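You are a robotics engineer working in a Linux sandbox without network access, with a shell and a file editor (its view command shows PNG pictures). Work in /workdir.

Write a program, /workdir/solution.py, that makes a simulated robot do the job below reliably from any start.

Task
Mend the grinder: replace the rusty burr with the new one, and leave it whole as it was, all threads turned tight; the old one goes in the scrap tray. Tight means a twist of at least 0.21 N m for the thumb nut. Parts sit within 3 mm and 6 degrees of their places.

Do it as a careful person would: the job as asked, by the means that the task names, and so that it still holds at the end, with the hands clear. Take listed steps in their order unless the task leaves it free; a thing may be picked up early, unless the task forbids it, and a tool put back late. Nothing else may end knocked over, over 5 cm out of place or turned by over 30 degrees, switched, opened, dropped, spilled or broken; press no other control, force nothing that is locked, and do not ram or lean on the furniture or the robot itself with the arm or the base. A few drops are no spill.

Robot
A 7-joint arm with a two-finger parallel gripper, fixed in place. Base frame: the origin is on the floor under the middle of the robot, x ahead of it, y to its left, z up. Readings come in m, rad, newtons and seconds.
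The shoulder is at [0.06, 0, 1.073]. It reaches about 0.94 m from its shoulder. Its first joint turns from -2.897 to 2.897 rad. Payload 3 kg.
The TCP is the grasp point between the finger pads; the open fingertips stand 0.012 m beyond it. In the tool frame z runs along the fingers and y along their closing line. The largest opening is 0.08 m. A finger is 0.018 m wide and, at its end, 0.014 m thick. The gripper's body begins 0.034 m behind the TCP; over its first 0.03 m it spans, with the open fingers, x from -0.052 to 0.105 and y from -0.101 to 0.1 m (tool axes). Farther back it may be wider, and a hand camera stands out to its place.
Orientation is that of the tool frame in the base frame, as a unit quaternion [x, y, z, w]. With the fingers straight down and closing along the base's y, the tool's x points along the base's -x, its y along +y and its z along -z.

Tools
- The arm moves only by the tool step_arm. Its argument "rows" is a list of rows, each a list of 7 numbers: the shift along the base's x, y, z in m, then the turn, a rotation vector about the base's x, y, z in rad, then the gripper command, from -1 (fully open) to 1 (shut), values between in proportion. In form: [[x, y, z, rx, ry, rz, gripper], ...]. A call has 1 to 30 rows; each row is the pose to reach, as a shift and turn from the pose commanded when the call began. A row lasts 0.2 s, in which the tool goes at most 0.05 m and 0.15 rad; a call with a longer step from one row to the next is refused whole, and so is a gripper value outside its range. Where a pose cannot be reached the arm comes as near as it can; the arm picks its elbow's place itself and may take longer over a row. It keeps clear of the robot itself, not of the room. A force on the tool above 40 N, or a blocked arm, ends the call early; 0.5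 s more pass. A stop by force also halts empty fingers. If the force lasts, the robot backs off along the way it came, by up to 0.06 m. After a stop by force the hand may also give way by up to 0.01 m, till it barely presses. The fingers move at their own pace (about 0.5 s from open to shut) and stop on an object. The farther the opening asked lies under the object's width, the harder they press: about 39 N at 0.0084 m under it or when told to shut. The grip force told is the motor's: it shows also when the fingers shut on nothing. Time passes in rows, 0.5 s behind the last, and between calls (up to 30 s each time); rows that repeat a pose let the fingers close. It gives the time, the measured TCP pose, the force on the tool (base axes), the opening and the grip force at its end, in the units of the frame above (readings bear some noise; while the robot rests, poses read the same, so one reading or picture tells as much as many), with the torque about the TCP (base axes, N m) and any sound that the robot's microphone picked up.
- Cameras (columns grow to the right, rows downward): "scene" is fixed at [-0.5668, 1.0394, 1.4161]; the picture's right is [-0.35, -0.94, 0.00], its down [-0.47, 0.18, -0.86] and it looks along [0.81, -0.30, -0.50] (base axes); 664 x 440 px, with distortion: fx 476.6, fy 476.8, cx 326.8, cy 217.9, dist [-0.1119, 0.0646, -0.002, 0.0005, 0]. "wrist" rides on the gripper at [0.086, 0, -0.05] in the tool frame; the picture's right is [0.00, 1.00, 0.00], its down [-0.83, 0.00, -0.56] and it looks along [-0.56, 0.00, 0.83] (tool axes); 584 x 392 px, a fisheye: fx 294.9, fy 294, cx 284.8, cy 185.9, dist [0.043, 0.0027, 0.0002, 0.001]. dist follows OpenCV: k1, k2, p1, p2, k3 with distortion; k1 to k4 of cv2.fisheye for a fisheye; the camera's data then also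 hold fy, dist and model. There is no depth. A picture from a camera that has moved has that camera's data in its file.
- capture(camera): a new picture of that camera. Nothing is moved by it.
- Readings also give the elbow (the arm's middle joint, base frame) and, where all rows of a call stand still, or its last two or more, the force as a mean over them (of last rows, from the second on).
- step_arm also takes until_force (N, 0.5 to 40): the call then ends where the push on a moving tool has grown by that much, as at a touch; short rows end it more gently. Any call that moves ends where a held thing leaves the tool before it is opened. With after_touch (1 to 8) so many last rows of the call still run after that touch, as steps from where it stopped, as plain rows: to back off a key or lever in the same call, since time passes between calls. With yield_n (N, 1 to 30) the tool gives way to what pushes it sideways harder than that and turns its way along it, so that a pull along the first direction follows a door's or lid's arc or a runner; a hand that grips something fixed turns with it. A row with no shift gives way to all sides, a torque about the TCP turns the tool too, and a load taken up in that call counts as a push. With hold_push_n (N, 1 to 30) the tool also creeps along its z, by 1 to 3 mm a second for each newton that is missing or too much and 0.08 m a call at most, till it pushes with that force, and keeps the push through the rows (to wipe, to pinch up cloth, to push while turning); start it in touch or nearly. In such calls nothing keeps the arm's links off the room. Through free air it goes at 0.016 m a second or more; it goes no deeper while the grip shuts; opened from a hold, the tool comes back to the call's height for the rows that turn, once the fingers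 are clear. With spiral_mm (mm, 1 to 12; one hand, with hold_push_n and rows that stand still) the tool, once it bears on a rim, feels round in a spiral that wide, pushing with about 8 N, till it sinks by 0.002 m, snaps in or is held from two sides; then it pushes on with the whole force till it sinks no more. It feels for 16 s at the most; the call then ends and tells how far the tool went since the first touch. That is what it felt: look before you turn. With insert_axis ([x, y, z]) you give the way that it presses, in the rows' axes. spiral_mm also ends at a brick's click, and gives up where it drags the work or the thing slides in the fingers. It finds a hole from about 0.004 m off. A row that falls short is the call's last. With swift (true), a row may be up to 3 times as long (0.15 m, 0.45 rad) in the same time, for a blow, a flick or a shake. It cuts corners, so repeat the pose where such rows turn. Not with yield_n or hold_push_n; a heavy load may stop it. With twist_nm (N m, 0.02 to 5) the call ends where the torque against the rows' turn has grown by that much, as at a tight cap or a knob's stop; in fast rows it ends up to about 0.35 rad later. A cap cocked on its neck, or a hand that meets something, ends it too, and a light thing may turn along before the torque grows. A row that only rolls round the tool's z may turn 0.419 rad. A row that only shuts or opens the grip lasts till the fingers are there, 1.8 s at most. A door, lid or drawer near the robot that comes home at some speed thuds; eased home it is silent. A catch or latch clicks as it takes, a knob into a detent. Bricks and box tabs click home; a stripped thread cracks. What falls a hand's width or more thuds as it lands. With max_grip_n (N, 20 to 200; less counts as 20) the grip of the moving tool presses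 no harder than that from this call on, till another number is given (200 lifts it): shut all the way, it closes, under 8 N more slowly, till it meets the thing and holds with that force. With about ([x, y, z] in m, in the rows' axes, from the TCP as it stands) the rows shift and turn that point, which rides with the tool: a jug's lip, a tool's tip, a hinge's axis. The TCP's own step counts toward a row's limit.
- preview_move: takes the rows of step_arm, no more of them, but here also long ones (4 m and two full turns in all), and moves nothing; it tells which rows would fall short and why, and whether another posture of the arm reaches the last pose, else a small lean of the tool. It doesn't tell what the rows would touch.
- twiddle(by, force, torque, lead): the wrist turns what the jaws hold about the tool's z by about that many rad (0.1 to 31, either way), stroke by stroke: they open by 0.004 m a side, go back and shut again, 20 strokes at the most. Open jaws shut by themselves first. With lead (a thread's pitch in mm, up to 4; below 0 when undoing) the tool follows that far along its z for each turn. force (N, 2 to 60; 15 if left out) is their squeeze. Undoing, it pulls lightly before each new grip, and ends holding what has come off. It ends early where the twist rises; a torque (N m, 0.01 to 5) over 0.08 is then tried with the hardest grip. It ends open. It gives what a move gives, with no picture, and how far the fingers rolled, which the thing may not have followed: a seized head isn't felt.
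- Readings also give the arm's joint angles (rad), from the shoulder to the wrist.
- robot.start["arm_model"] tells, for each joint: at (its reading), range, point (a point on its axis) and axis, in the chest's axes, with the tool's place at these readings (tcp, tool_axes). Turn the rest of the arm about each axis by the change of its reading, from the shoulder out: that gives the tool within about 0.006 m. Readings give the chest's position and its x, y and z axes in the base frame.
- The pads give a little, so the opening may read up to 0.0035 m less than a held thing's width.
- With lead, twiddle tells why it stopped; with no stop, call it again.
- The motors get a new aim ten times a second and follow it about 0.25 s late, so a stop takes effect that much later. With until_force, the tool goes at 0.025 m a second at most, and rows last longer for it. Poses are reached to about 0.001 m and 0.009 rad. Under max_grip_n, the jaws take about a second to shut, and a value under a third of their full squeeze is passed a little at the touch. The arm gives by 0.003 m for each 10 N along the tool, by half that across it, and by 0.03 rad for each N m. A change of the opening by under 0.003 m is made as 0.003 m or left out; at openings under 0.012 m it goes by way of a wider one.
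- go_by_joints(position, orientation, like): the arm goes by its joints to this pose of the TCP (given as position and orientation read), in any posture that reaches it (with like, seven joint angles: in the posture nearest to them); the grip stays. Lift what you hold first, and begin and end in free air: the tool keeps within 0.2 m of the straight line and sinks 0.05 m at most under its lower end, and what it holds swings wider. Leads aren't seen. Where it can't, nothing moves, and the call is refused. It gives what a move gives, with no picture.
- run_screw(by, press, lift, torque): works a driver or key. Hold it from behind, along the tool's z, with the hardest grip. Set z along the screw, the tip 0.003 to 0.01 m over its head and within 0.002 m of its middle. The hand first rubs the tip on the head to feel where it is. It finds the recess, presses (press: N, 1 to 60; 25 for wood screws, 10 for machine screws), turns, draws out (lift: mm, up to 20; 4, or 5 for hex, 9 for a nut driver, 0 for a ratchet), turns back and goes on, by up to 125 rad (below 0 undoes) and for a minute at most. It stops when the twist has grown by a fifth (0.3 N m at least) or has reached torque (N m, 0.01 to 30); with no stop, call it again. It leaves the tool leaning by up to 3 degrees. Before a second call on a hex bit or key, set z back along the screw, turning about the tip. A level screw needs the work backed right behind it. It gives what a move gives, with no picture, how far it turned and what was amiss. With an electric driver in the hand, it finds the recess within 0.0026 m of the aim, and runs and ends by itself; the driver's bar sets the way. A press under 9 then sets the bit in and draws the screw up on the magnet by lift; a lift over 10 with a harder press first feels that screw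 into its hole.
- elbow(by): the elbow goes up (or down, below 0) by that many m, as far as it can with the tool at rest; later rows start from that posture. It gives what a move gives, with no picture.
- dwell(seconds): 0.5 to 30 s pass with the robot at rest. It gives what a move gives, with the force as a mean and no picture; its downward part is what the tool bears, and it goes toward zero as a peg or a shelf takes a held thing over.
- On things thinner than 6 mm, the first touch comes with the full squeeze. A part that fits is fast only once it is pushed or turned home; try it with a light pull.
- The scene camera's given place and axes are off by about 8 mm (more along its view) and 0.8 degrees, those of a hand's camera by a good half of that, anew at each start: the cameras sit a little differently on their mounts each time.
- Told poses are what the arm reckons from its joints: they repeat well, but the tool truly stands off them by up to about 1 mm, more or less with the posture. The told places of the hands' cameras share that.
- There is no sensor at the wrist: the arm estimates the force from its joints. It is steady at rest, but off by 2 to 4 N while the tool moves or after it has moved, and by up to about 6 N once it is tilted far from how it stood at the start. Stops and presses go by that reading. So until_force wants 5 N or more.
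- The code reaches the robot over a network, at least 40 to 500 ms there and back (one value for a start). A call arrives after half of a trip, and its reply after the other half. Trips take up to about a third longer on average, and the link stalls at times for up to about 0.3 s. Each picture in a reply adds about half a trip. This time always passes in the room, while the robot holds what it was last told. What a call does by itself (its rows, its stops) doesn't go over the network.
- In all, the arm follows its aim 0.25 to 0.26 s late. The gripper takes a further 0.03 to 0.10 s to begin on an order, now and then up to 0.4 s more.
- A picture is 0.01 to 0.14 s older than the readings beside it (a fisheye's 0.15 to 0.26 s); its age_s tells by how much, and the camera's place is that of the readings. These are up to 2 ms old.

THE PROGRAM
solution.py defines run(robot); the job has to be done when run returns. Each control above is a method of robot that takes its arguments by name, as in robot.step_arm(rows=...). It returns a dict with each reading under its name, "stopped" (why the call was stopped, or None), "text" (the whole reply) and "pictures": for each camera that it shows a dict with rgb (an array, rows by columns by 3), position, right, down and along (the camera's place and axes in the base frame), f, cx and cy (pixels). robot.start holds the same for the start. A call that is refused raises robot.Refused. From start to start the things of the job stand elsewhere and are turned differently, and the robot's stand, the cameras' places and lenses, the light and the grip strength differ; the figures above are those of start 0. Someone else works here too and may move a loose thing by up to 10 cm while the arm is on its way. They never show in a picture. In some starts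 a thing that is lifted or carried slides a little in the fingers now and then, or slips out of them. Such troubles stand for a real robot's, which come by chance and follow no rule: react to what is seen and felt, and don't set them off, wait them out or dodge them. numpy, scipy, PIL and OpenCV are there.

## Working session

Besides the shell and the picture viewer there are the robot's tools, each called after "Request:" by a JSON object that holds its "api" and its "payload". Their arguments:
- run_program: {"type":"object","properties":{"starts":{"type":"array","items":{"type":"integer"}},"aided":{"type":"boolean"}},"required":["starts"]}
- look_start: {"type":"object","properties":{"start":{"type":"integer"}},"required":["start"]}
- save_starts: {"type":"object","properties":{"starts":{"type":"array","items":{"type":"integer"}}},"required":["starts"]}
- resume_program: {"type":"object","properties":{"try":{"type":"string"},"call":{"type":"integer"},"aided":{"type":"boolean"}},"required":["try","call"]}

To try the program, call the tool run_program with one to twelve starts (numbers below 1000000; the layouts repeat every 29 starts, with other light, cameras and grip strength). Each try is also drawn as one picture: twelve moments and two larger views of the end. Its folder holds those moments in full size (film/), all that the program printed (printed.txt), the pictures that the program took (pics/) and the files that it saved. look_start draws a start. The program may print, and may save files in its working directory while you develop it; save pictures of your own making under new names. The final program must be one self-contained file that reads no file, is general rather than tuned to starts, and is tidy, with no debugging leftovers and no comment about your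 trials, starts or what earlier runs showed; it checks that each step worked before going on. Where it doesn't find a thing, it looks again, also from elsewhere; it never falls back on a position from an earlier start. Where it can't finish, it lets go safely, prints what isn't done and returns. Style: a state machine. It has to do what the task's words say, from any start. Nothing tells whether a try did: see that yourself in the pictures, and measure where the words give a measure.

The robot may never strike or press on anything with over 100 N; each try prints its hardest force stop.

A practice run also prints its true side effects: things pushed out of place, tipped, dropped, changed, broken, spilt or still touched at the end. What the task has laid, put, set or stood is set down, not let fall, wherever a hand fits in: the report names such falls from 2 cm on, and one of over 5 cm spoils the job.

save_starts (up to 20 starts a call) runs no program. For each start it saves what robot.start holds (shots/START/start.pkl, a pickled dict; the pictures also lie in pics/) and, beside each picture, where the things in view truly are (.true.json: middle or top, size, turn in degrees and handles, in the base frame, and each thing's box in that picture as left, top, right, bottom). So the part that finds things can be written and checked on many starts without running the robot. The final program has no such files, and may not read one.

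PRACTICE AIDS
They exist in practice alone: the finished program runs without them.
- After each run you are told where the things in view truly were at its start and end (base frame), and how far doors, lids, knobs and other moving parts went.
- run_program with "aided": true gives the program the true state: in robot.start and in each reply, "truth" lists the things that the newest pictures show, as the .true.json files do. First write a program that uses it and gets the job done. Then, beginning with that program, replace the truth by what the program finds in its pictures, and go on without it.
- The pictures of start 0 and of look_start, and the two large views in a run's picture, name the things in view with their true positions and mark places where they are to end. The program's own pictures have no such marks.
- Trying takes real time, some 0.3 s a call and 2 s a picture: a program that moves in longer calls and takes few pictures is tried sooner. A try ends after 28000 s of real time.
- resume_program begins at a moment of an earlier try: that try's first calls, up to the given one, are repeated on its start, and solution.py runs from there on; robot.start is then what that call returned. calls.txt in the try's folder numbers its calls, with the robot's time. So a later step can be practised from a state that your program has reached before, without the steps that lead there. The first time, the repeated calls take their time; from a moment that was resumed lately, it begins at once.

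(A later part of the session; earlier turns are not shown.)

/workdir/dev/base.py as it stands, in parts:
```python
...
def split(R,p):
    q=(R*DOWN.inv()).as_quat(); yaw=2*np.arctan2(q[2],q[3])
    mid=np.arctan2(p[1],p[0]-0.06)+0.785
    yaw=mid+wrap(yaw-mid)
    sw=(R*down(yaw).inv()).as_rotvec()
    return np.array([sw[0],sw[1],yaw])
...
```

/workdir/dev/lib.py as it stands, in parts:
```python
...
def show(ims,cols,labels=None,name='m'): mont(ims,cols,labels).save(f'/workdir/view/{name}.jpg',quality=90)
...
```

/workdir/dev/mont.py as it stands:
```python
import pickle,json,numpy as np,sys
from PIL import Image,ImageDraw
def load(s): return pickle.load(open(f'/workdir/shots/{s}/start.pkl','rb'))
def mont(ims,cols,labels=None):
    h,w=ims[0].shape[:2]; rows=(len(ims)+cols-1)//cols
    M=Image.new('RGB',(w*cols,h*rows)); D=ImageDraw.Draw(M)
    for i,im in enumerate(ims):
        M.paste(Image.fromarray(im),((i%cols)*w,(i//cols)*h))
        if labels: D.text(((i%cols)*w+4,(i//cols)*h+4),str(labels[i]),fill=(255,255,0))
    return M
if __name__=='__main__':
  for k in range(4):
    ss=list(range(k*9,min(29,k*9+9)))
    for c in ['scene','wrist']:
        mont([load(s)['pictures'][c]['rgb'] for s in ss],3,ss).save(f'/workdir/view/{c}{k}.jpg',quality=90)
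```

Request:
{"api": "run_program", "payload": {"starts": [175,176,177,178,179,180,181,182,183,184,185,202]}}

```text
start 175: the program ran to its end; ended at 1013 s after 522 calls; force stops 0; side effects: none; picture: runs/080_start175/film.png
truly, at the start (base frame, m): hand grinder body middle [0.311, 0.595, 0.81], turned -77.0 degrees; new burr middle [0.412, 0.451, 0.743], turned -91.0 degrees; ring burr middle [0.311, 0.595, 0.82], turned -77.0 degrees; bean hopper middle [0.311, 0.595, 0.852], turned -77.0 degrees; grinder crank middle [0.32, 0.553, 0.895], turned -77.0 degrees; thumb nut middle [0.311, 0.595, 0.898], turned -77.0 degrees; mill scrap top [0.139, 0.73, 0.724], turned -47.0 degrees; grinder parts board middle [0.561, 0.45, 0.73], turned -46.0 degrees
truly, at the end (base frame, m): hand grinder body middle [0.31, 0.595, 0.81], turned -77.0 degrees; ring burr middle [0.31, 0.595, 0.82], turned -29.0 degrees; bean hopper middle [0.31, 0.595, 0.852], turned -76.0 degrees; grinder crank middle [0.319, 0.553, 0.895], turned -79.0 degrees; thumb nut middle [0.31, 0.595, 0.898], turned -7.0 degrees; rusty burr middle [0.135, 0.73, 0.739], turned -44.0 degrees; mill scrap top [0.139, 0.73, 0.724], turned -47.0 degrees
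take_off: the hopper has slipped out of the fingers
take_off: the rusty burr has slipped out of the fingers
the thumb nut is tight at 0.47 N m
the grinder is mended, and the rusty burr is in the scrap tray

start 176: the program ran to its end; ended at 868 s after 421 calls; force stops 0; side effects: none; picture: runs/080_start176/film.png
truly, at the start (base frame, m): hand grinder body middle [0.372, 0.536, 0.81], turned -34.0 degrees; new burr middle [0.486, 0.611, 0.735], turned 92.0 degrees; ring burr middle [0.372, 0.536, 0.82], turned -34.0 degrees; bean hopper middle [0.372, 0.536, 0.852], turned -34.0 degrees; grinder crank middle [0.408, 0.512, 0.895], turned -34.0 degrees; thumb nut middle [0.372, 0.536, 0.898], turned -34.0 degrees; rusty burr middle [0.372, 0.536, 0.819], turned -34.0 degrees; mill scrap top [0.352, 0.751, 0.724], turned -31.0 degrees
truly, at the end (base frame, m): hand grinder body middle [0.373, 0.536, 0.81], turned -35.0 degrees; new burr middle [0.373, 0.537, 0.819], turned -119.0 degrees; ring burr middle [0.374, 0.538, 0.82], turned -36.0 degrees; bean hopper middle [0.372, 0.537, 0.852], turned -36.0 degrees; grinder crank middle [0.407, 0.511, 0.895], turned -37.0 degrees; thumb nut middle [0.373, 0.536, 0.898], turned 34.0 degrees; rusty burr middle [0.349, 0.751, 0.739], turned 49.0 degrees; mill scrap top [0.352, 0.751, 0.724], turned -31.0 degrees
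the thumb nut is tight at 0.48 N m
the grinder is mended, and the rusty burr is in the scrap tray

start 177: the program ran to its end; ended at 990 s after 447 calls; force stops 0; side effects: none; picture: runs/080_start177/film.png
truly, at the start (base frame, m): hand grinder body middle [0.387, 0.537, 0.81], turned -80.0 degrees; new burr middle [0.276, 0.44, 0.735], turned 42.0 degrees; ring burr middle [0.387, 0.537, 0.82], turned -80.0 degrees; bean hopper middle [0.387, 0.537, 0.852], turned -80.0 degrees; grinder crank middle [0.395, 0.494, 0.895], turned -80.0 degrees; thumb nut middle [0.387, 0.537, 0.898], turned -80.0 degrees; mill scrap top [0.24, 0.652, 0.724], turned -74.0 degrees
truly, at the end (base frame, m): hand grinder body middle [0.387, 0.537, 0.81], turned -80.0 degrees; ring burr middle [0.388, 0.537, 0.82], turned -76.0 degrees; bean hopper middle [0.388, 0.537, 0.852], turned -78.0 degrees; grinder crank middle [0.395, 0.495, 0.895], turned -80.0 degrees; thumb nut middle [0.387, 0.537, 0.898], turned -38.0 degrees; rusty burr middle [0.237, 0.653, 0.739], turned -18.0 degrees; mill scrap top [0.24, 0.652, 0.724], turned -74.0 degrees; scrap tray middle [0.24, 0.652, 0.734], turned -74.0 degrees
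the thumb nut is tight at 0.38 N m
the grinder is mended, and the rusty burr is in the scrap tray

start 178: the program ran to its end; ended at 892 s after 452 calls; force stops 0; side effects: none; picture: runs/080_start178/film.png
truly, at the start (base frame, m): hand grinder body middle [0.457, 0.558, 0.81], turned -87.0 degrees; new burr middle [0.58, 0.381, 0.735], turned 49.0 degrees; ring burr middle [0.457, 0.558, 0.82], turned -87.0 degrees; bean hopper middle [0.457, 0.558, 0.852], turned -87.0 degrees; grinder crank middle [0.459, 0.515, 0.895], turned -87.0 degrees; thumb nut middle [0.457, 0.558, 0.898], turned -87.0 degrees; mill scrap top [0.373, 0.728, 0.724], turned -55.0 degrees
truly, at the end (base frame, m): hand grinder body middle [0.457, 0.559, 0.81], turned -87.0 degrees; ring burr middle [0.458, 0.559, 0.82], turned -28.0 degrees; bean hopper middle [0.457, 0.56, 0.852], turned -88.0 degrees; grinder crank middle [0.459, 0.517, 0.895], turned -87.0 degrees; thumb nut middle [0.457, 0.559, 0.898], turned -24.0 degrees; rusty burr middle [0.372, 0.728, 0.739], turned -13.0 degrees; mill scrap top [0.373, 0.728, 0.724], turned -55.0 degrees
the thumb nut is tight at 0.42 N m
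the thumb nut is tight at 0.48 N m
the grinder is mended, and the rusty burr is in the scrap tray

start 179: the program ran to its end; ended at 1081 s after 526 calls; force stops 0; side effects: none; picture: runs/080_start179/film.png
truly, at the start (base frame, m): hand grinder body middle [0.325, 0.46, 0.81], turned -132.0 degrees; new burr middle [0.668, 0.337, 0.743], turned -74.0 degrees; ring burr middle [0.325, 0.46, 0.82], turned -132.0 degrees; bean hopper middle [0.325, 0.46, 0.852], turned -132.0 degrees; grinder crank middle [0.296, 0.428, 0.895], turned -132.0 degrees; thumb nut middle [0.325, 0.46, 0.898], turned -132.0 degrees; mill scrap top [0.28, 0.711, 0.724], turned -22.0 degrees
truly, at the end (base frame, m): hand grinder body middle [0.326, 0.46, 0.81], turned -132.0 degrees; new burr middle [0.326, 0.461, 0.819], turned -154.0 degrees; ring burr middle [0.327, 0.461, 0.82], turned -135.0 degrees; bean hopper middle [0.327, 0.46, 0.852], turned -131.0 degrees; grinder crank middle [0.297, 0.429, 0.895], turned -133.0 degrees; thumb nut middle [0.326, 0.46, 0.898], turned 91.0 degrees; rusty burr middle [0.276, 0.709, 0.739], turned 18.0 degrees; mill scrap top [0.28, 0.711, 0.724], turned -22.0 degrees
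pick_up: the thumb nut is not where it was
the thumb nut is tight at 0.40 N m
the grinder is mended, and the rusty burr is in the scrap tray

start 180: the program ran to its end; ended at 1063 s after 457 calls; force stops 0; side effects: none; picture: runs/080_start180/film.png
truly, at the start (base frame, m): hand grinder body middle [0.555, 0.511, 0.81], turned -28.0 degrees; new burr middle [0.643, 0.324, 0.743], turned 46.0 degrees; ring burr middle [0.555, 0.511, 0.82], turned -28.0 degrees; bean hopper middle [0.555, 0.511, 0.852], turned -28.0 degrees; grinder crank middle [0.593, 0.491, 0.895], turned -28.0 degrees; thumb nut middle [0.555, 0.511, 0.898], turned -28.0 degrees; rusty burr middle [0.555, 0.511, 0.819], turned -28.0 degrees; mill scrap top [0.361, 0.714, 0.724], turned -54.0 degrees
truly, at the end (base frame, m): hand grinder body middle [0.555, 0.511, 0.81], turned -28.0 degrees; ring burr middle [0.556, 0.511, 0.82], turned -43.0 degrees; bean hopper middle [0.556, 0.511, 0.852], turned -28.0 degrees; grinder crank middle [0.592, 0.49, 0.895], turned -30.0 degrees; thumb nut middle [0.555, 0.511, 0.898], turned 43.0 degrees; rusty burr middle [0.355, 0.713, 0.739], turned 33.0 degrees; mill scrap top [0.361, 0.714, 0.724], turned -54.0 degrees
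the thumb nut is tight at 0.45 N m
the grinder is mended, and the rusty burr is in the scrap tray

start 181: the program ran to its end; ended at 925 s after 433 calls; force stops 0; side effects: none; picture: runs/080_start181/film.png
truly, at the start (base frame, m): hand grinder body middle [0.372, 0.6, 0.81], turned -82.0 degrees; new burr middle [0.4, 0.417, 0.743], turned 127.0 degrees; ring burr middle [0.372, 0.6, 0.82], turned -82.0 degrees; bean hopper middle [0.372, 0.6, 0.852], turned -82.0 degrees; grinder crank middle [0.378, 0.557, 0.895], turned -82.0 degrees; thumb nut middle [0.372, 0.6, 0.898], turned -82.0 degrees; mill scrap top [0.209, 0.727, 0.724], turned -65.0 degrees
truly, at the end (base frame, m): hand grinder body middle [0.371, 0.6, 0.81], turned -81.0 degrees; ring burr middle [0.372, 0.601, 0.82], turned -82.0 degrees; bean hopper middle [0.372, 0.601, 0.852], turned -80.0 degrees; grinder crank middle [0.378, 0.558, 0.895], turned -81.0 degrees; thumb nut middle [0.371, 0.6, 0.898], turned -16.0 degrees; rusty burr middle [0.205, 0.728, 0.739], turned -38.0 degrees; mill scrap top [0.209, 0.728, 0.724], turned -65.0 degrees
the thumb nut is tight at 0.44 N m
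the grinder is mended, and the rusty burr is in the scrap tray

start 182: the program ran to its end; ended at 1293 s after 542 calls; force stops 0; side effects: none; picture: runs/080_start182/film.png
truly, at the start (base frame, m): hand grinder body middle [0.65, 0.529, 0.81], turned -90.0 degrees; ring burr middle [0.65, 0.529, 0.82], turned -90.0 degrees; bean hopper middle [0.65, 0.529, 0.852], turned -90.0 degrees; grinder crank middle [0.65, 0.486, 0.895], turned -90.0 degrees; thumb nut middle [0.65, 0.529, 0.898], turned -90.0 degrees; mill scrap top [0.433, 0.44, 0.724], turned -31.0 degrees; scrap tray middle [0.433, 0.44, 0.734], turned -31.0 degrees
truly, at the end (base frame, m): hand grinder body middle [0.651, 0.527, 0.81], turned -93.0 degrees; ring burr middle [0.65, 0.528, 0.82], turned -93.0 degrees; bean hopper middle [0.651, 0.527, 0.852], turned -94.0 degrees; grinder crank middle [0.647, 0.484, 0.895], turned -96.0 degrees; thumb nut middle [0.651, 0.527, 0.898], turned 148.0 degrees; rusty burr middle [0.434, 0.443, 0.739], turned 176.0 degrees; mill scrap top [0.433, 0.44, 0.724], turned -31.0 degrees; scrap tray middle [0.433, 0.44, 0.734], turned -31.0 degrees
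nudge: there is no room to grip the crank
the thumb nut is tight at 0.44 N m
the grinder is mended, and the rusty burr is in the scrap tray

start 183: the program ran to its end; ended at 823 s after 418 calls; force stops 0; side effects: none; picture: runs/080_start183/film.png
truly, at the start (base frame, m): hand grinder body middle [0.708, 0.041, 0.81], turned -46.0 degrees; new burr middle [0.54, -0.222, 0.739], turned 95.0 degrees; ring burr middle [0.708, 0.041, 0.82], turned -46.0 degrees; bean hopper middle [0.708, 0.041, 0.852], turned -46.0 degrees; grinder crank middle [0.738, 0.01, 0.895], turned -46.0 degrees; thumb nut middle [0.708, 0.041, 0.898], turned -46.0 degrees; mill scrap top [0.638, 0.247, 0.724], turned -87.0 degrees
truly, at the end (base frame, m): hand grinder body middle [0.708, 0.042, 0.81], turned -47.0 degrees; ring burr middle [0.708, 0.041, 0.82], turned -45.0 degrees; bean hopper middle [0.708, 0.041, 0.852], turned -47.0 degrees; grinder crank middle [0.737, 0.01, 0.895], turned -48.0 degrees; thumb nut middle [0.708, 0.042, 0.898], turned 17.0 degrees; rusty burr middle [0.643, 0.248, 0.739], turned -108.0 degrees; mill scrap top [0.638, 0.247, 0.724], turned -87.0 degrees; scrap tray middle [0.638, 0.247, 0.734], turned -87.0 degrees
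the thumb nut is tight at 0.35 N m
the grinder is mended, and the rusty burr is in the scrap tray

start 184: the program ran to its end; ended at 1055 s after 470 calls; force stops 0; side effects: none; picture: runs/080_start184/film.png
truly, at the start (base frame, m): hand grinder body middle [0.387, 0.454, 0.81], turned -8.0 degrees; new burr middle [0.537, 0.333, 0.739], turned 70.0 degrees; ring burr middle [0.387, 0.454, 0.82], turned -8.0 degrees; bean hopper middle [0.387, 0.454, 0.852], turned -8.0 degrees; grinder crank middle [0.429, 0.448, 0.895], turned -8.0 degrees; thumb nut middle [0.387, 0.454, 0.898], turned -8.0 degrees; rusty burr middle [0.387, 0.454, 0.819], turned -8.0 degrees; mill scrap top [0.363, 0.675, 0.724], turned -83.0 degrees; scrap tray middle [0.363, 0.675, 0.734], turned -83.0 degrees
truly, at the end (base frame, m): hand grinder body middle [0.387, 0.455, 0.81], turned -8.0 degrees; new burr middle [0.387, 0.455, 0.819], turned 122.0 degrees; ring burr middle [0.387, 0.456, 0.82], turned 33.0 degrees; bean hopper middle [0.387, 0.455, 0.852], turned -8.0 degrees; grinder crank middle [0.429, 0.449, 0.895], turned -9.0 degrees; thumb nut middle [0.387, 0.455, 0.898], turned 63.0 degrees; rusty burr middle [0.363, 0.675, 0.739], turned 81.0 degrees; mill scrap top [0.363, 0.675, 0.724], turned -83.0 degrees
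set_aside: the crank has slipped out of the fingers
take_off: the rusty burr has slipped out of the fingers
the thumb nut is tight at 0.45 N m
the grinder is mended, and the rusty burr is in the scrap tray

start 185: the program ran to its end; ended at 894 s after 462 calls; force stops 0; side effects: none; picture: runs/080_start185/film.png
truly, at the start (base frame, m): hand grinder body middle [0.4, 0.627, 0.81], turned -57.0 degrees; new burr middle [0.559, 0.622, 0.735], turned -162.0 degrees; ring burr middle [0.4, 0.627, 0.82], turned -57.0 degrees; bean hopper middle [0.4, 0.627, 0.852], turned -57.0 degrees; grinder crank middle [0.424, 0.591, 0.895], turned -57.0 degrees; thumb nut middle [0.4, 0.627, 0.898], turned -57.0 degrees; rusty burr middle [0.4, 0.627, 0.819], turned -57.0 degrees; mill scrap top [0.254, 0.811, 0.724], turned -68.0 degrees
truly, at the end (base frame, m): hand grinder body middle [0.401, 0.626, 0.81], turned -57.0 degrees; new burr middle [0.4, 0.626, 0.819], turned 125.0 degrees; ring burr middle [0.401, 0.626, 0.82], turned -56.0 degrees; bean hopper middle [0.401, 0.627, 0.852], turned -57.0 degrees; grinder crank middle [0.424, 0.591, 0.895], turned -57.0 degrees; thumb nut middle [0.401, 0.626, 0.898], turned 38.0 degrees; rusty burr middle [0.252, 0.809, 0.739], turned -6.0 degrees; mill scrap top [0.254, 0.811, 0.724], turned -68.0 degrees
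the thumb nut is tight at 0.33 N m
the grinder is mended, and the rusty burr is in the scrap tray

start 202: the program ran to its end; ended at 994 s after 418 calls; force stops 0; side effects: none; picture: runs/080_start202/film.png
truly, at the start (base frame, m): hand grinder body middle [0.352, 0.742, 0.81], turned 30.0 degrees; new burr middle [0.503, 0.579, 0.743], turned -155.0 degrees; ring burr middle [0.352, 0.742, 0.82], turned 30.0 degrees; bean hopper middle [0.352, 0.742, 0.852], turned 30.0 degrees; grinder crank middle [0.389, 0.763, 0.895], turned 30.0 degrees; thumb nut middle [0.352, 0.742, 0.898], turned 30.0 degrees; rusty burr middle [0.352, 0.742, 0.819], turned 30.0 degrees; mill scrap top [0.082, 0.762, 0.724], turned -63.0 degrees
truly, at the end (base frame, m): hand grinder body middle [0.349, 0.743, 0.81], turned 31.0 degrees; new burr middle [0.349, 0.743, 0.819], turned 77.0 degrees; ring burr middle [0.349, 0.744, 0.82], turned 30.0 degrees; bean hopper middle [0.349, 0.743, 0.852], turned 31.0 degrees; grinder crank middle [0.386, 0.765, 0.895], turned 30.0 degrees; thumb nut middle [0.349, 0.743, 0.898], turned -80.0 degrees; rusty burr middle [0.081, 0.762, 0.739], turned 46.0 degrees; mill scrap top [0.082, 0.762, 0.724], turned -63.0 degrees
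the thumb nut is tight at 0.37 N m
the grinder is mended, and the rusty burr is in the scrap tray
```

```bash
cd /workdir && python3 dev/seen.py 080; md5sum solution.py runs/080_start175/solution.py
```

```text
fb238ac25866fabf71cdd2ebf9a268e5  solution.py
fb238ac25866fabf71cdd2ebf9a268e5  runs/080_start175/solution.py
```

View /workdir/view/m.jpg

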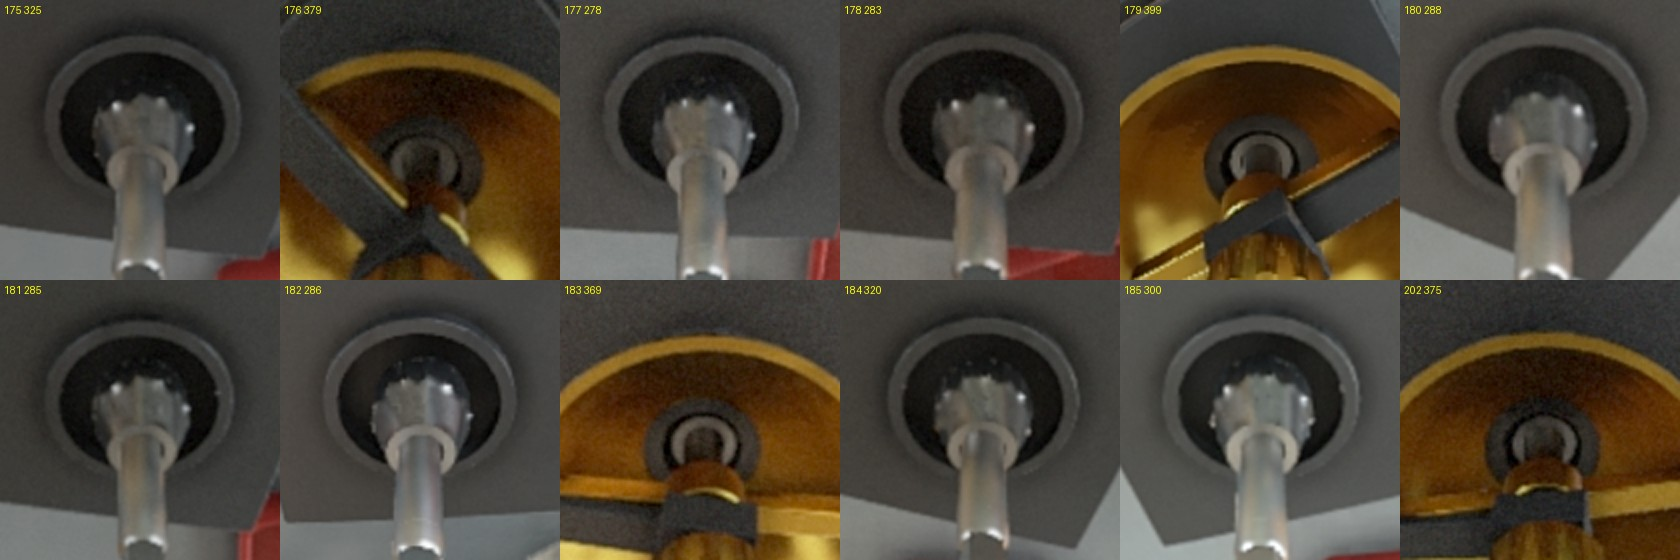

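View /workdir/runs/080_start182/film.png

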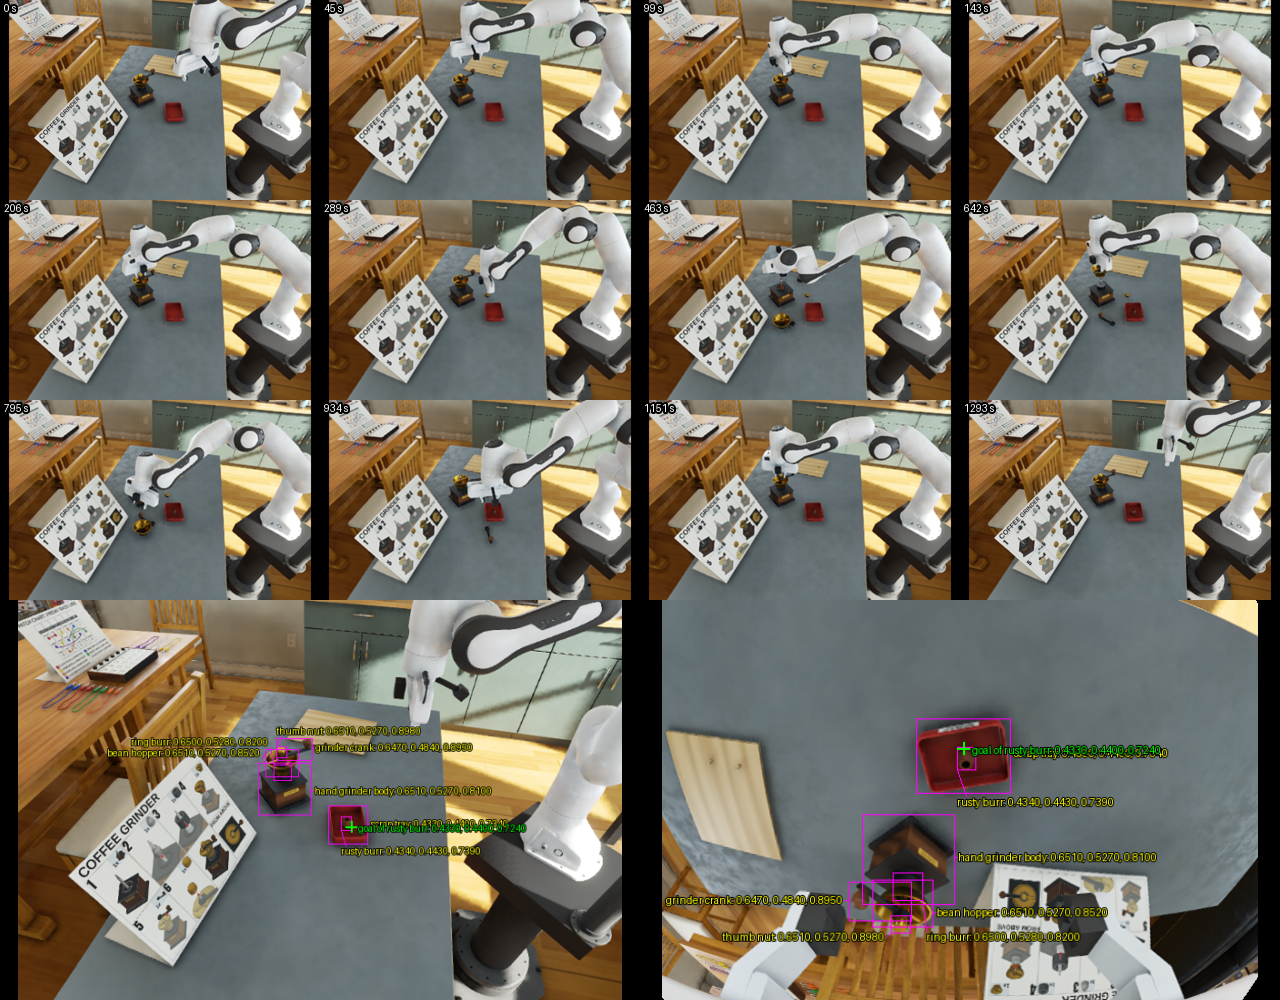

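```bash
cd /workdir && cat > /tmp/a.py <<'E'
exec(open('/workdir/dev/lib.py').read())
from PIL import Image
fs=sorted(glob.glob('/workdir/runs/080_start182/pics/*wrist.png'),key=lambda f:int(f.split('/')[-1].split('_')[0]))
fs=[f for f in fs if 172<int(f.split('/')[-1].split('_')[0])<235][:9]
show([np.array(Image.open(f))[...,:3] for f in fs],3,[f[-13:-10] for f in fs])
E
python3 /tmp/a.py
```

```text
(no output)
```

View /workdir/view/m.jpg

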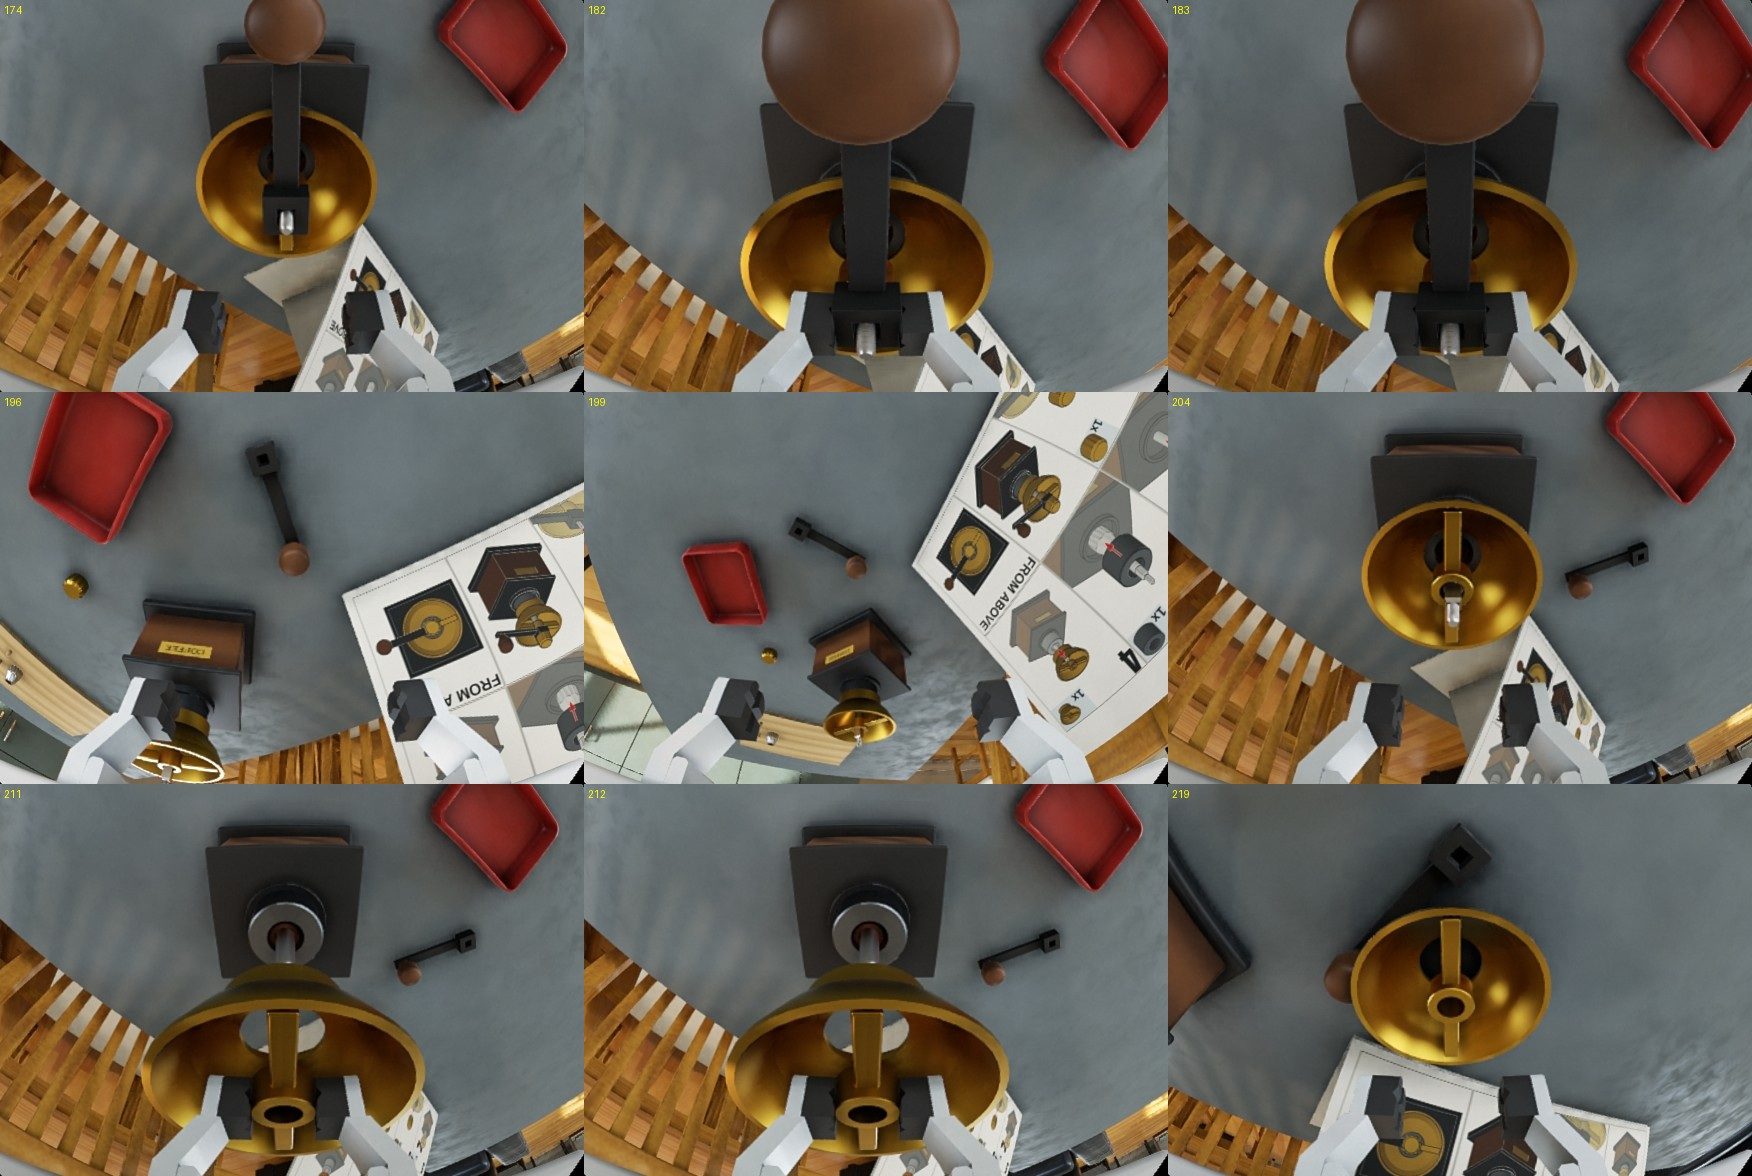

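Request:
{"api": "run_program", "payload": {"starts": [186,191,192,193,194,195,196,198,199,200,201,203]}}

```text
start 186: the program ran to its end; ended at 991 s after 421 calls; force stops 0; side effects: none; picture: runs/081_start186/film.png
truly, at the start (base frame, m): hand grinder body middle [0.518, 0.641, 0.81], turned -4.0 degrees; new burr middle [0.611, 0.387, 0.743], turned -101.0 degrees; ring burr middle [0.518, 0.641, 0.82], turned -4.0 degrees; bean hopper middle [0.518, 0.641, 0.852], turned -4.0 degrees; grinder crank middle [0.561, 0.638, 0.895], turned -4.0 degrees; thumb nut middle [0.518, 0.641, 0.898], turned -4.0 degrees; rusty burr middle [0.518, 0.641, 0.819], turned -4.0 degrees; mill scrap top [0.312, 0.746, 0.724], turned -55.0 degrees
truly, at the end (base frame, m): hand grinder body middle [0.517, 0.643, 0.81], turned -5.0 degrees; ring burr middle [0.517, 0.644, 0.82], turned -4.0 degrees; bean hopper middle [0.517, 0.643, 0.852], turned -5.0 degrees; grinder crank middle [0.56, 0.64, 0.895], turned -5.0 degrees; thumb nut middle [0.517, 0.643, 0.898], turned 59.0 degrees; rusty burr middle [0.312, 0.747, 0.739], turned 46.0 degrees; mill scrap top [0.312, 0.746, 0.724], turned -55.0 degrees
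the thumb nut is tight at 0.51 N m
the grinder is mended, and the rusty burr is in the scrap tray

start 191: the program ran to its end; ended at 834 s after 403 calls; force stops 0; side effects: none; picture: runs/081_start191/film.png
truly, at the start (base frame, m): hand grinder body middle [0.305, 0.615, 0.81], turned -31.0 degrees; new burr middle [0.521, 0.561, 0.743], turned -139.0 degrees; ring burr middle [0.305, 0.615, 0.82], turned -31.0 degrees; bean hopper middle [0.305, 0.615, 0.852], turned -31.0 degrees; grinder crank middle [0.342, 0.593, 0.895], turned -31.0 degrees; thumb nut middle [0.305, 0.615, 0.898], turned -31.0 degrees; rusty burr middle [0.305, 0.615, 0.819], turned -31.0 degrees; mill scrap top [0.224, 0.783, 0.724], turned -54.0 degrees
truly, at the end (base frame, m): hand grinder body middle [0.304, 0.615, 0.81], turned -31.0 degrees; ring burr middle [0.303, 0.616, 0.82], turned -27.0 degrees; bean hopper middle [0.304, 0.616, 0.852], turned -31.0 degrees; grinder crank middle [0.34, 0.592, 0.895], turned -33.0 degrees; thumb nut middle [0.304, 0.615, 0.898], turned -141.0 degrees; rusty burr middle [0.221, 0.783, 0.739], turned 23.0 degrees; mill scrap top [0.224, 0.783, 0.724], turned -54.0 degrees
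the thumb nut is tight at 0.36 N m
the grinder is mended, and the rusty burr is in the scrap tray

start 192: the program ran to its end; ended at 980 s after 422 calls; force stops 0; side effects: none; picture: runs/081_start192/film.png
truly, at the start (base frame, m): hand grinder body middle [0.347, 0.56, 0.81], turned -77.0 degrees; new burr middle [0.339, 0.393, 0.735], turned 114.0 degrees; ring burr middle [0.347, 0.56, 0.82], turned -77.0 degrees; bean hopper middle [0.347, 0.56, 0.852], turned -77.0 degrees; grinder crank middle [0.357, 0.518, 0.895], turned -77.0 degrees; thumb nut middle [0.347, 0.56, 0.898], turned -77.0 degrees; mill scrap top [0.186, 0.724, 0.724], turned -82.0 degrees
truly, at the end (base frame, m): hand grinder body middle [0.347, 0.56, 0.81], turned -77.0 degrees; new burr middle [0.347, 0.56, 0.819], turned -93.0 degrees; ring burr middle [0.347, 0.561, 0.82], turned -75.0 degrees; bean hopper middle [0.348, 0.561, 0.852], turned -77.0 degrees; grinder crank middle [0.356, 0.519, 0.895], turned -78.0 degrees; thumb nut middle [0.347, 0.56, 0.898], turned -18.0 degrees; rusty burr middle [0.183, 0.724, 0.739], turned -20.0 degrees; mill scrap top [0.186, 0.724, 0.724], turned -82.0 degrees
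the thumb nut is tight at 0.35 N m
the grinder is mended, and the rusty burr is in the scrap tray

start 193: the program ran to its end; ended at 1011 s after 461 calls; force stops 0; side effects: none; picture: runs/081_start193/film.png
truly, at the start (base frame, m): hand grinder body middle [0.364, 0.54, 0.81], turned -70.0 degrees; new burr middle [0.379, 0.378, 0.735], turned 104.0 degrees; ring burr middle [0.364, 0.54, 0.82], turned -70.0 degrees; bean hopper middle [0.364, 0.54, 0.852], turned -70.0 degrees; grinder crank middle [0.379, 0.499, 0.895], turned -70.0 degrees; thumb nut middle [0.364, 0.54, 0.898], turned -70.0 degrees; mill scrap top [0.214, 0.652, 0.724], turned -61.0 degrees
truly, at the end (base frame, m): hand grinder body middle [0.364, 0.54, 0.81], turned -70.0 degrees; new burr middle [0.364, 0.541, 0.819], turned -121.0 degrees; ring burr middle [0.364, 0.54, 0.82], turned 24.0 degrees; bean hopper middle [0.364, 0.541, 0.852], turned -70.0 degrees; grinder crank middle [0.378, 0.5, 0.895], turned -71.0 degrees; thumb nut middle [0.364, 0.54, 0.898], turned 22.0 degrees; rusty burr middle [0.211, 0.654, 0.739], turned 1.0 degrees; mill scrap top [0.214, 0.652, 0.724], turned -61.0 degrees; scrap tray middle [0.214, 0.652, 0.734], turned -61.0 degrees
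pick_up: the hopper is not where it was
the thumb nut is tight at 0.38 N m
the grinder is mended, and the rusty burr is in the scrap tray

start 194: the program ran to its end; ended at 904 s after 431 calls; force stops 0; side effects: none; picture: runs/081_start194/film.png
truly, at the start (base frame, m): hand grinder body middle [0.408, 0.603, 0.81], turned -23.0 degrees; new burr middle [0.593, 0.339, 0.743], turned -83.0 degrees; ring burr middle [0.408, 0.603, 0.82], turned -23.0 degrees; bean hopper middle [0.408, 0.603, 0.852], turned -23.0 degrees; grinder crank middle [0.448, 0.587, 0.895], turned -23.0 degrees; thumb nut middle [0.408, 0.603, 0.898], turned -23.0 degrees; mill scrap top [0.255, 0.817, 0.724], turned -26.0 degrees
truly, at the end (base frame, m): hand grinder body middle [0.407, 0.603, 0.81], turned -23.0 degrees; ring burr middle [0.406, 0.603, 0.82], turned -12.0 degrees; bean hopper middle [0.406, 0.603, 0.852], turned -23.0 degrees; grinder crank middle [0.446, 0.585, 0.895], turned -24.0 degrees; thumb nut middle [0.407, 0.603, 0.898], turned 41.0 degrees; rusty burr middle [0.254, 0.816, 0.739], turned 46.0 degrees; mill scrap top [0.255, 0.817, 0.724], turned -26.0 degrees
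the thumb nut is tight at 0.44 N m
the grinder is mended, and the rusty burr is in the scrap tray

start 195: the program ran to its end; ended at 1246 s after 609 calls; force stops 0; side effects: none; picture: runs/081_start195/film.png
truly, at the start (base frame, m): hand grinder body middle [0.502, 0.586, 0.81], turned 24.0 degrees; new burr middle [0.575, 0.484, 0.735], turned -76.0 degrees; ring burr middle [0.502, 0.586, 0.82], turned 24.0 degrees; bean hopper middle [0.502, 0.586, 0.852], turned 24.0 degrees; grinder crank middle [0.541, 0.603, 0.895], turned 24.0 degrees; thumb nut middle [0.502, 0.586, 0.898], turned 24.0 degrees; mill scrap top [0.325, 0.663, 0.724], turned -69.0 degrees
truly, at the end (base frame, m): hand grinder body middle [0.502, 0.586, 0.81], turned 24.0 degrees; ring burr middle [0.501, 0.587, 0.82], turned 23.0 degrees; bean hopper middle [0.501, 0.587, 0.852], turned 24.0 degrees; grinder crank middle [0.541, 0.603, 0.895], turned 23.0 degrees; thumb nut middle [0.502, 0.586, 0.898], turned 13.0 degrees; rusty burr middle [0.324, 0.663, 0.739], turned 68.0 degrees; mill scrap top [0.325, 0.663, 0.724], turned -69.0 degrees
set_aside: the thumb nut has slipped out of the fingers
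set_aside: the thumb nut has slipped out of the fingers
the thumb nut is tight at 0.36 N m
the grinder is mended, and the rusty burr is in the scrap tray

start 196: the program ran to its end; ended at 1104 s after 548 calls; force stops 0; side effects: none; picture: runs/081_start196/film.png
truly, at the start (base frame, m): hand grinder body middle [0.317, 0.541, 0.81], turned -7.0 degrees; new burr middle [0.373, 0.418, 0.735], turned 76.0 degrees; ring burr middle [0.317, 0.541, 0.82], turned -7.0 degrees; bean hopper middle [0.317, 0.541, 0.852], turned -7.0 degrees; grinder crank middle [0.359, 0.536, 0.895], turned -7.0 degrees; thumb nut middle [0.317, 0.541, 0.898], turned -7.0 degrees; rusty burr middle [0.317, 0.541, 0.819], turned -7.0 degrees; mill scrap top [0.16, 0.728, 0.724], turned -31.0 degrees; grinder parts board middle [0.575, 0.367, 0.73], turned -44.0 degrees
truly, at the end (base frame, m): hand grinder body middle [0.317, 0.541, 0.81], turned -7.0 degrees; new burr middle [0.317, 0.541, 0.819], turned -158.0 degrees; ring burr middle [0.318, 0.541, 0.82], turned -6.0 degrees; bean hopper middle [0.317, 0.541, 0.852], turned -7.0 degrees; grinder crank middle [0.36, 0.535, 0.895], turned -8.0 degrees; thumb nut middle [0.317, 0.541, 0.898], turned -111.0 degrees; rusty burr middle [0.157, 0.725, 0.739], turned 116.0 degrees; mill scrap top [0.16, 0.728, 0.724], turned -31.0 degrees
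the thumb nut is tight at 0.45 N m
the thumb nut is tight at 0.34 N m
the grinder is mended, and the rusty burr is in the scrap tray

start 198: the program ran to its end; ended at 817 s after 406 calls; force stops 0; side effects: none; picture: runs/081_start198/film.png
truly, at the start (base frame, m): hand grinder body middle [0.428, 0.625, 0.81], turned -47.0 degrees; new burr middle [0.516, 0.352, 0.743], turned 168.0 degrees; ring burr middle [0.428, 0.625, 0.82], turned -47.0 degrees; bean hopper middle [0.428, 0.625, 0.852], turned -47.0 degrees; grinder crank middle [0.458, 0.594, 0.895], turned -47.0 degrees; thumb nut middle [0.428, 0.625, 0.898], turned -47.0 degrees; rusty burr middle [0.428, 0.625, 0.819], turned -47.0 degrees; mill scrap top [0.189, 0.74, 0.724], turned -80.0 degrees
truly, at the end (base frame, m): hand grinder body middle [0.428, 0.626, 0.81], turned -47.0 degrees; new burr middle [0.427, 0.627, 0.819], turned -118.0 degrees; ring burr middle [0.427, 0.626, 0.82], turned -123.0 degrees; bean hopper middle [0.427, 0.626, 0.852], turned -48.0 degrees; grinder crank middle [0.456, 0.594, 0.895], turned -48.0 degrees; thumb nut middle [0.428, 0.626, 0.898], turned 32.0 degrees; rusty burr middle [0.185, 0.74, 0.739], turned -17.0 degrees; mill scrap top [0.189, 0.74, 0.724], turned -80.0 degrees
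the thumb nut is tight at 0.38 N m
the grinder is mended, and the rusty burr is in the scrap tray

start 199: the program ran to its end; ended at 919 s after 465 calls; force stops 0; side effects: none; picture: runs/081_start199/film.png
truly, at the start (base frame, m): hand grinder body middle [0.272, 0.659, 0.81], turned -37.0 degrees; new burr middle [0.13, 0.712, 0.735], turned 108.0 degrees; ring burr middle [0.272, 0.659, 0.82], turned -37.0 degrees; bean hopper middle [0.272, 0.659, 0.852], turned -37.0 degrees; grinder crank middle [0.306, 0.633, 0.895], turned -37.0 degrees; thumb nut middle [0.272, 0.659, 0.898], turned -37.0 degrees; mill scrap top [0.023, 0.775, 0.724], turned -39.0 degrees
truly, at the end (base frame, m): hand grinder body middle [0.271, 0.659, 0.81], turned -37.0 degrees; ring burr middle [0.272, 0.659, 0.82], turned -35.0 degrees; bean hopper middle [0.272, 0.659, 0.852], turned -37.0 degrees; grinder crank middle [0.306, 0.633, 0.895], turned -37.0 degrees; thumb nut middle [0.271, 0.659, 0.898], turned -86.0 degrees; rusty burr middle [0.021, 0.773, 0.739], turned 25.0 degrees; mill scrap top [0.023, 0.775, 0.724], turned -39.0 degrees
the thumb nut is tight at 0.47 N m
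the grinder is mended, and the rusty burr is in the scrap tray

start 200: the program ran to its end; ended at 962 s after 411 calls; force stops 0; side effects: none; picture: runs/081_start200/film.png
truly, at the start (base frame, m): hand grinder body middle [0.398, 0.419, 0.81], turned 30.0 degrees; new burr middle [0.604, 0.439, 0.74], turned 122.0 degrees; ring burr middle [0.398, 0.419, 0.82], turned 30.0 degrees; bean hopper middle [0.398, 0.419, 0.852], turned 30.0 degrees; grinder crank middle [0.435, 0.441, 0.895], turned 30.0 degrees; thumb nut middle [0.398, 0.419, 0.898], turned 30.0 degrees; rusty burr middle [0.398, 0.419, 0.819], turned 30.0 degrees; mill scrap top [0.301, 0.635, 0.724], turned -24.0 degrees
truly, at the end (base frame, m): hand grinder body middle [0.398, 0.42, 0.81], turned 30.0 degrees; new burr middle [0.398, 0.42, 0.819], turned -130.0 degrees; ring burr middle [0.399, 0.42, 0.82], turned 31.0 degrees; bean hopper middle [0.399, 0.42, 0.852], turned 30.0 degrees; grinder crank middle [0.435, 0.441, 0.895], turned 29.0 degrees; thumb nut middle [0.398, 0.42, 0.898], turned 86.0 degrees; rusty burr middle [0.301, 0.636, 0.739], turned 68.0 degrees; mill scrap top [0.301, 0.635, 0.724], turned -24.0 degrees; scrap tray middle [0.301, 0.635, 0.734], turned -24.0 degrees
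the thumb nut is tight at 0.51 N m
the grinder is mended, and the rusty burr is in the scrap tray

start 201: the program ran to its end; ended at 899 s after 410 calls; force stops 0; side effects: none; picture: runs/081_start201/film.png
truly, at the start (base frame, m): hand grinder body middle [0.581, 0.153, 0.81], turned -63.0 degrees; new burr middle [0.775, 0.235, 0.735], turned 70.0 degrees; ring burr middle [0.581, 0.153, 0.82], turned -63.0 degrees; bean hopper middle [0.581, 0.153, 0.852], turned -63.0 degrees; grinder crank middle [0.6, 0.115, 0.895], turned -63.0 degrees; thumb nut middle [0.581, 0.153, 0.898], turned -63.0 degrees; mill scrap top [0.608, 0.353, 0.724], turned -96.0 degrees
truly, at the end (base frame, m): hand grinder body middle [0.581, 0.154, 0.81], turned -63.0 degrees; new burr middle [0.582, 0.153, 0.819], turned -34.0 degrees; ring burr middle [0.581, 0.154, 0.82], turned -78.0 degrees; bean hopper middle [0.581, 0.153, 0.852], turned -62.0 degrees; grinder crank middle [0.6, 0.115, 0.895], turned -65.0 degrees; thumb nut middle [0.581, 0.154, 0.898], turned 26.0 degrees; rusty burr middle [0.609, 0.351, 0.739], turned -103.0 degrees; mill scrap top [0.608, 0.353, 0.724], turned -96.0 degrees; scrap tray middle [0.608, 0.353, 0.734], turned -96.0 degrees
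the thumb nut is tight at 0.51 N m
the grinder is mended, and the rusty burr is in the scrap tray

start 203: the program ran to its end; ended at 1288 s after 552 calls; force stops 0; side effects: none; picture: runs/081_start203/film.png
truly, at the start (base frame, m): hand grinder body middle [0.402, 0.523, 0.81], turned -11.0 degrees; new burr middle [0.46, 0.409, 0.735], turned 167.0 degrees; ring burr middle [0.402, 0.523, 0.82], turned -11.0 degrees; bean hopper middle [0.402, 0.523, 0.852], turned -11.0 degrees; grinder crank middle [0.444, 0.515, 0.895], turned -11.0 degrees; thumb nut middle [0.402, 0.523, 0.898], turned -11.0 degrees; rusty burr middle [0.402, 0.523, 0.819], turned -11.0 degrees; mill scrap top [0.237, 0.693, 0.724], turned -72.0 degrees
truly, at the end (base frame, m): hand grinder body middle [0.402, 0.523, 0.81], turned -11.0 degrees; new burr middle [0.402, 0.523, 0.819], turned -46.0 degrees; ring burr middle [0.401, 0.523, 0.82], turned -12.0 degrees; bean hopper middle [0.402, 0.524, 0.852], turned -12.0 degrees; grinder crank middle [0.444, 0.514, 0.895], turned -13.0 degrees; thumb nut middle [0.402, 0.523, 0.898], turned -155.0 degrees; rusty burr middle [0.234, 0.693, 0.739], turned 52.0 degrees; mill scrap top [0.237, 0.693, 0.724], turned -72.0 degrees
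pick_up: the crank is not where it was
fit: the crank has slipped out of the fingers
the thumb nut is tight at 0.43 N m
the grinder is mended, and the rusty burr is in the scrap tray
```

```bash
cd /workdir && python3 dev/seen.py 081; md5sum solution.py runs/080_start175/solution.py runs/081_start203/solution.py; grep -c "truth\|pickle\|open(\|imwrite\|trace\|debug\|dev:" solution.py; grep -H "slipped\|not where\|not done\|no room" runs/08[01]*/printed.txt; for f in runs/08[01]*/printed.txt; do grep tight $f | tail -1; done | sort | sed -n '1p;$p'
```

```text
fb238ac25866fabf71cdd2ebf9a268e5  solution.py
fb238ac25866fabf71cdd2ebf9a268e5  runs/080_start175/solution.py
fb238ac25866fabf71cdd2ebf9a268e5  runs/081_start203/solution.py
0
runs/080_start175/printed.txt:take_off: the hopper has slipped out of the fingers
runs/080_start175/printed.txt:take_off: the rusty burr has slipped out of the fingers
runs/080_start179/printed.txt:pick_up: the thumb nut is not where it was
runs/080_start182/printed.txt:nudge: there is no room to grip the crank
runs/080_start184/printed.txt:set_aside: the crank has slipped out of the fingers
runs/080_start184/printed.txt:take_off: the rusty burr has slipped out of the fingers
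runs/081_start193/printed.txt:pick_up: the hopper is not where it was
runs/081_start195/printed.txt:set_aside: the thumb nut has slipped out of the fingers
runs/081_start195/printed.txt:set_aside: the thumb nut has slipped out of the fingers
runs/081_start203/printed.txt:pick_up: the crank is not where it was
runs/081_start203/printed.txt:fit: the crank has slipped out of the fingers
the thumb nut is tight at 0.33 N m
the thumb nut is tight at 0.51 N m
```

View /workdir/view/m.jpg

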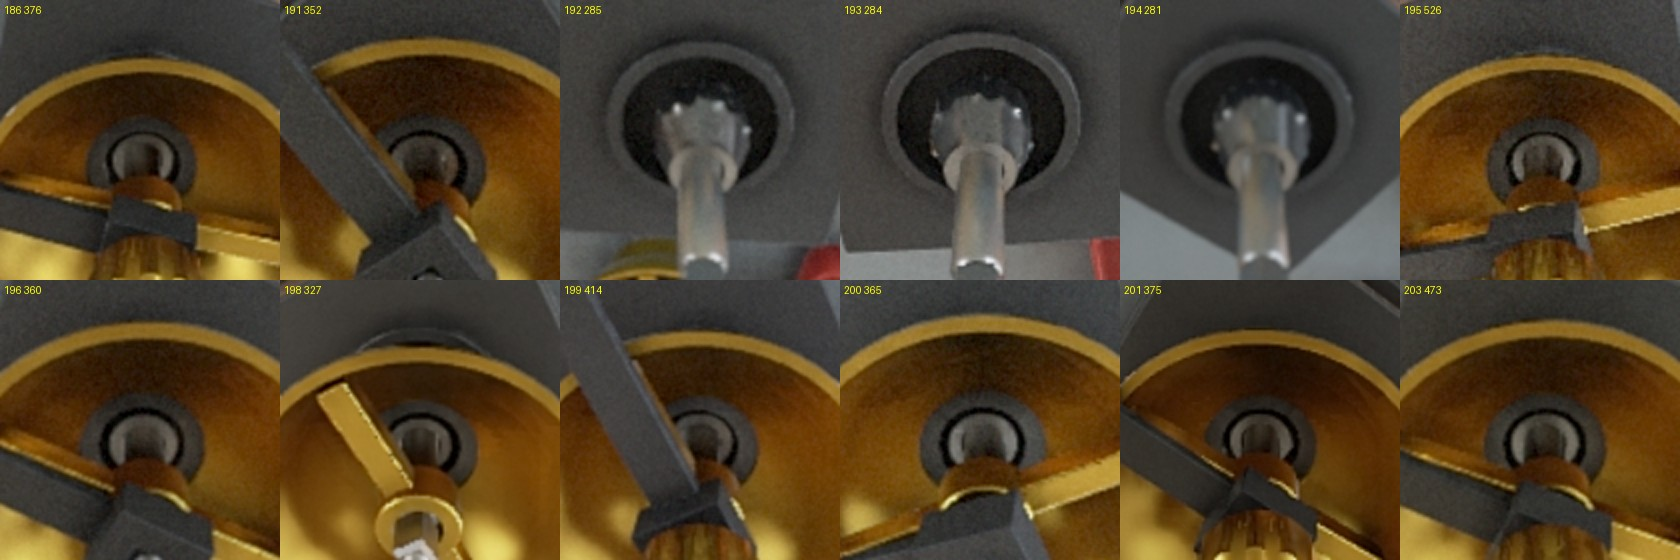

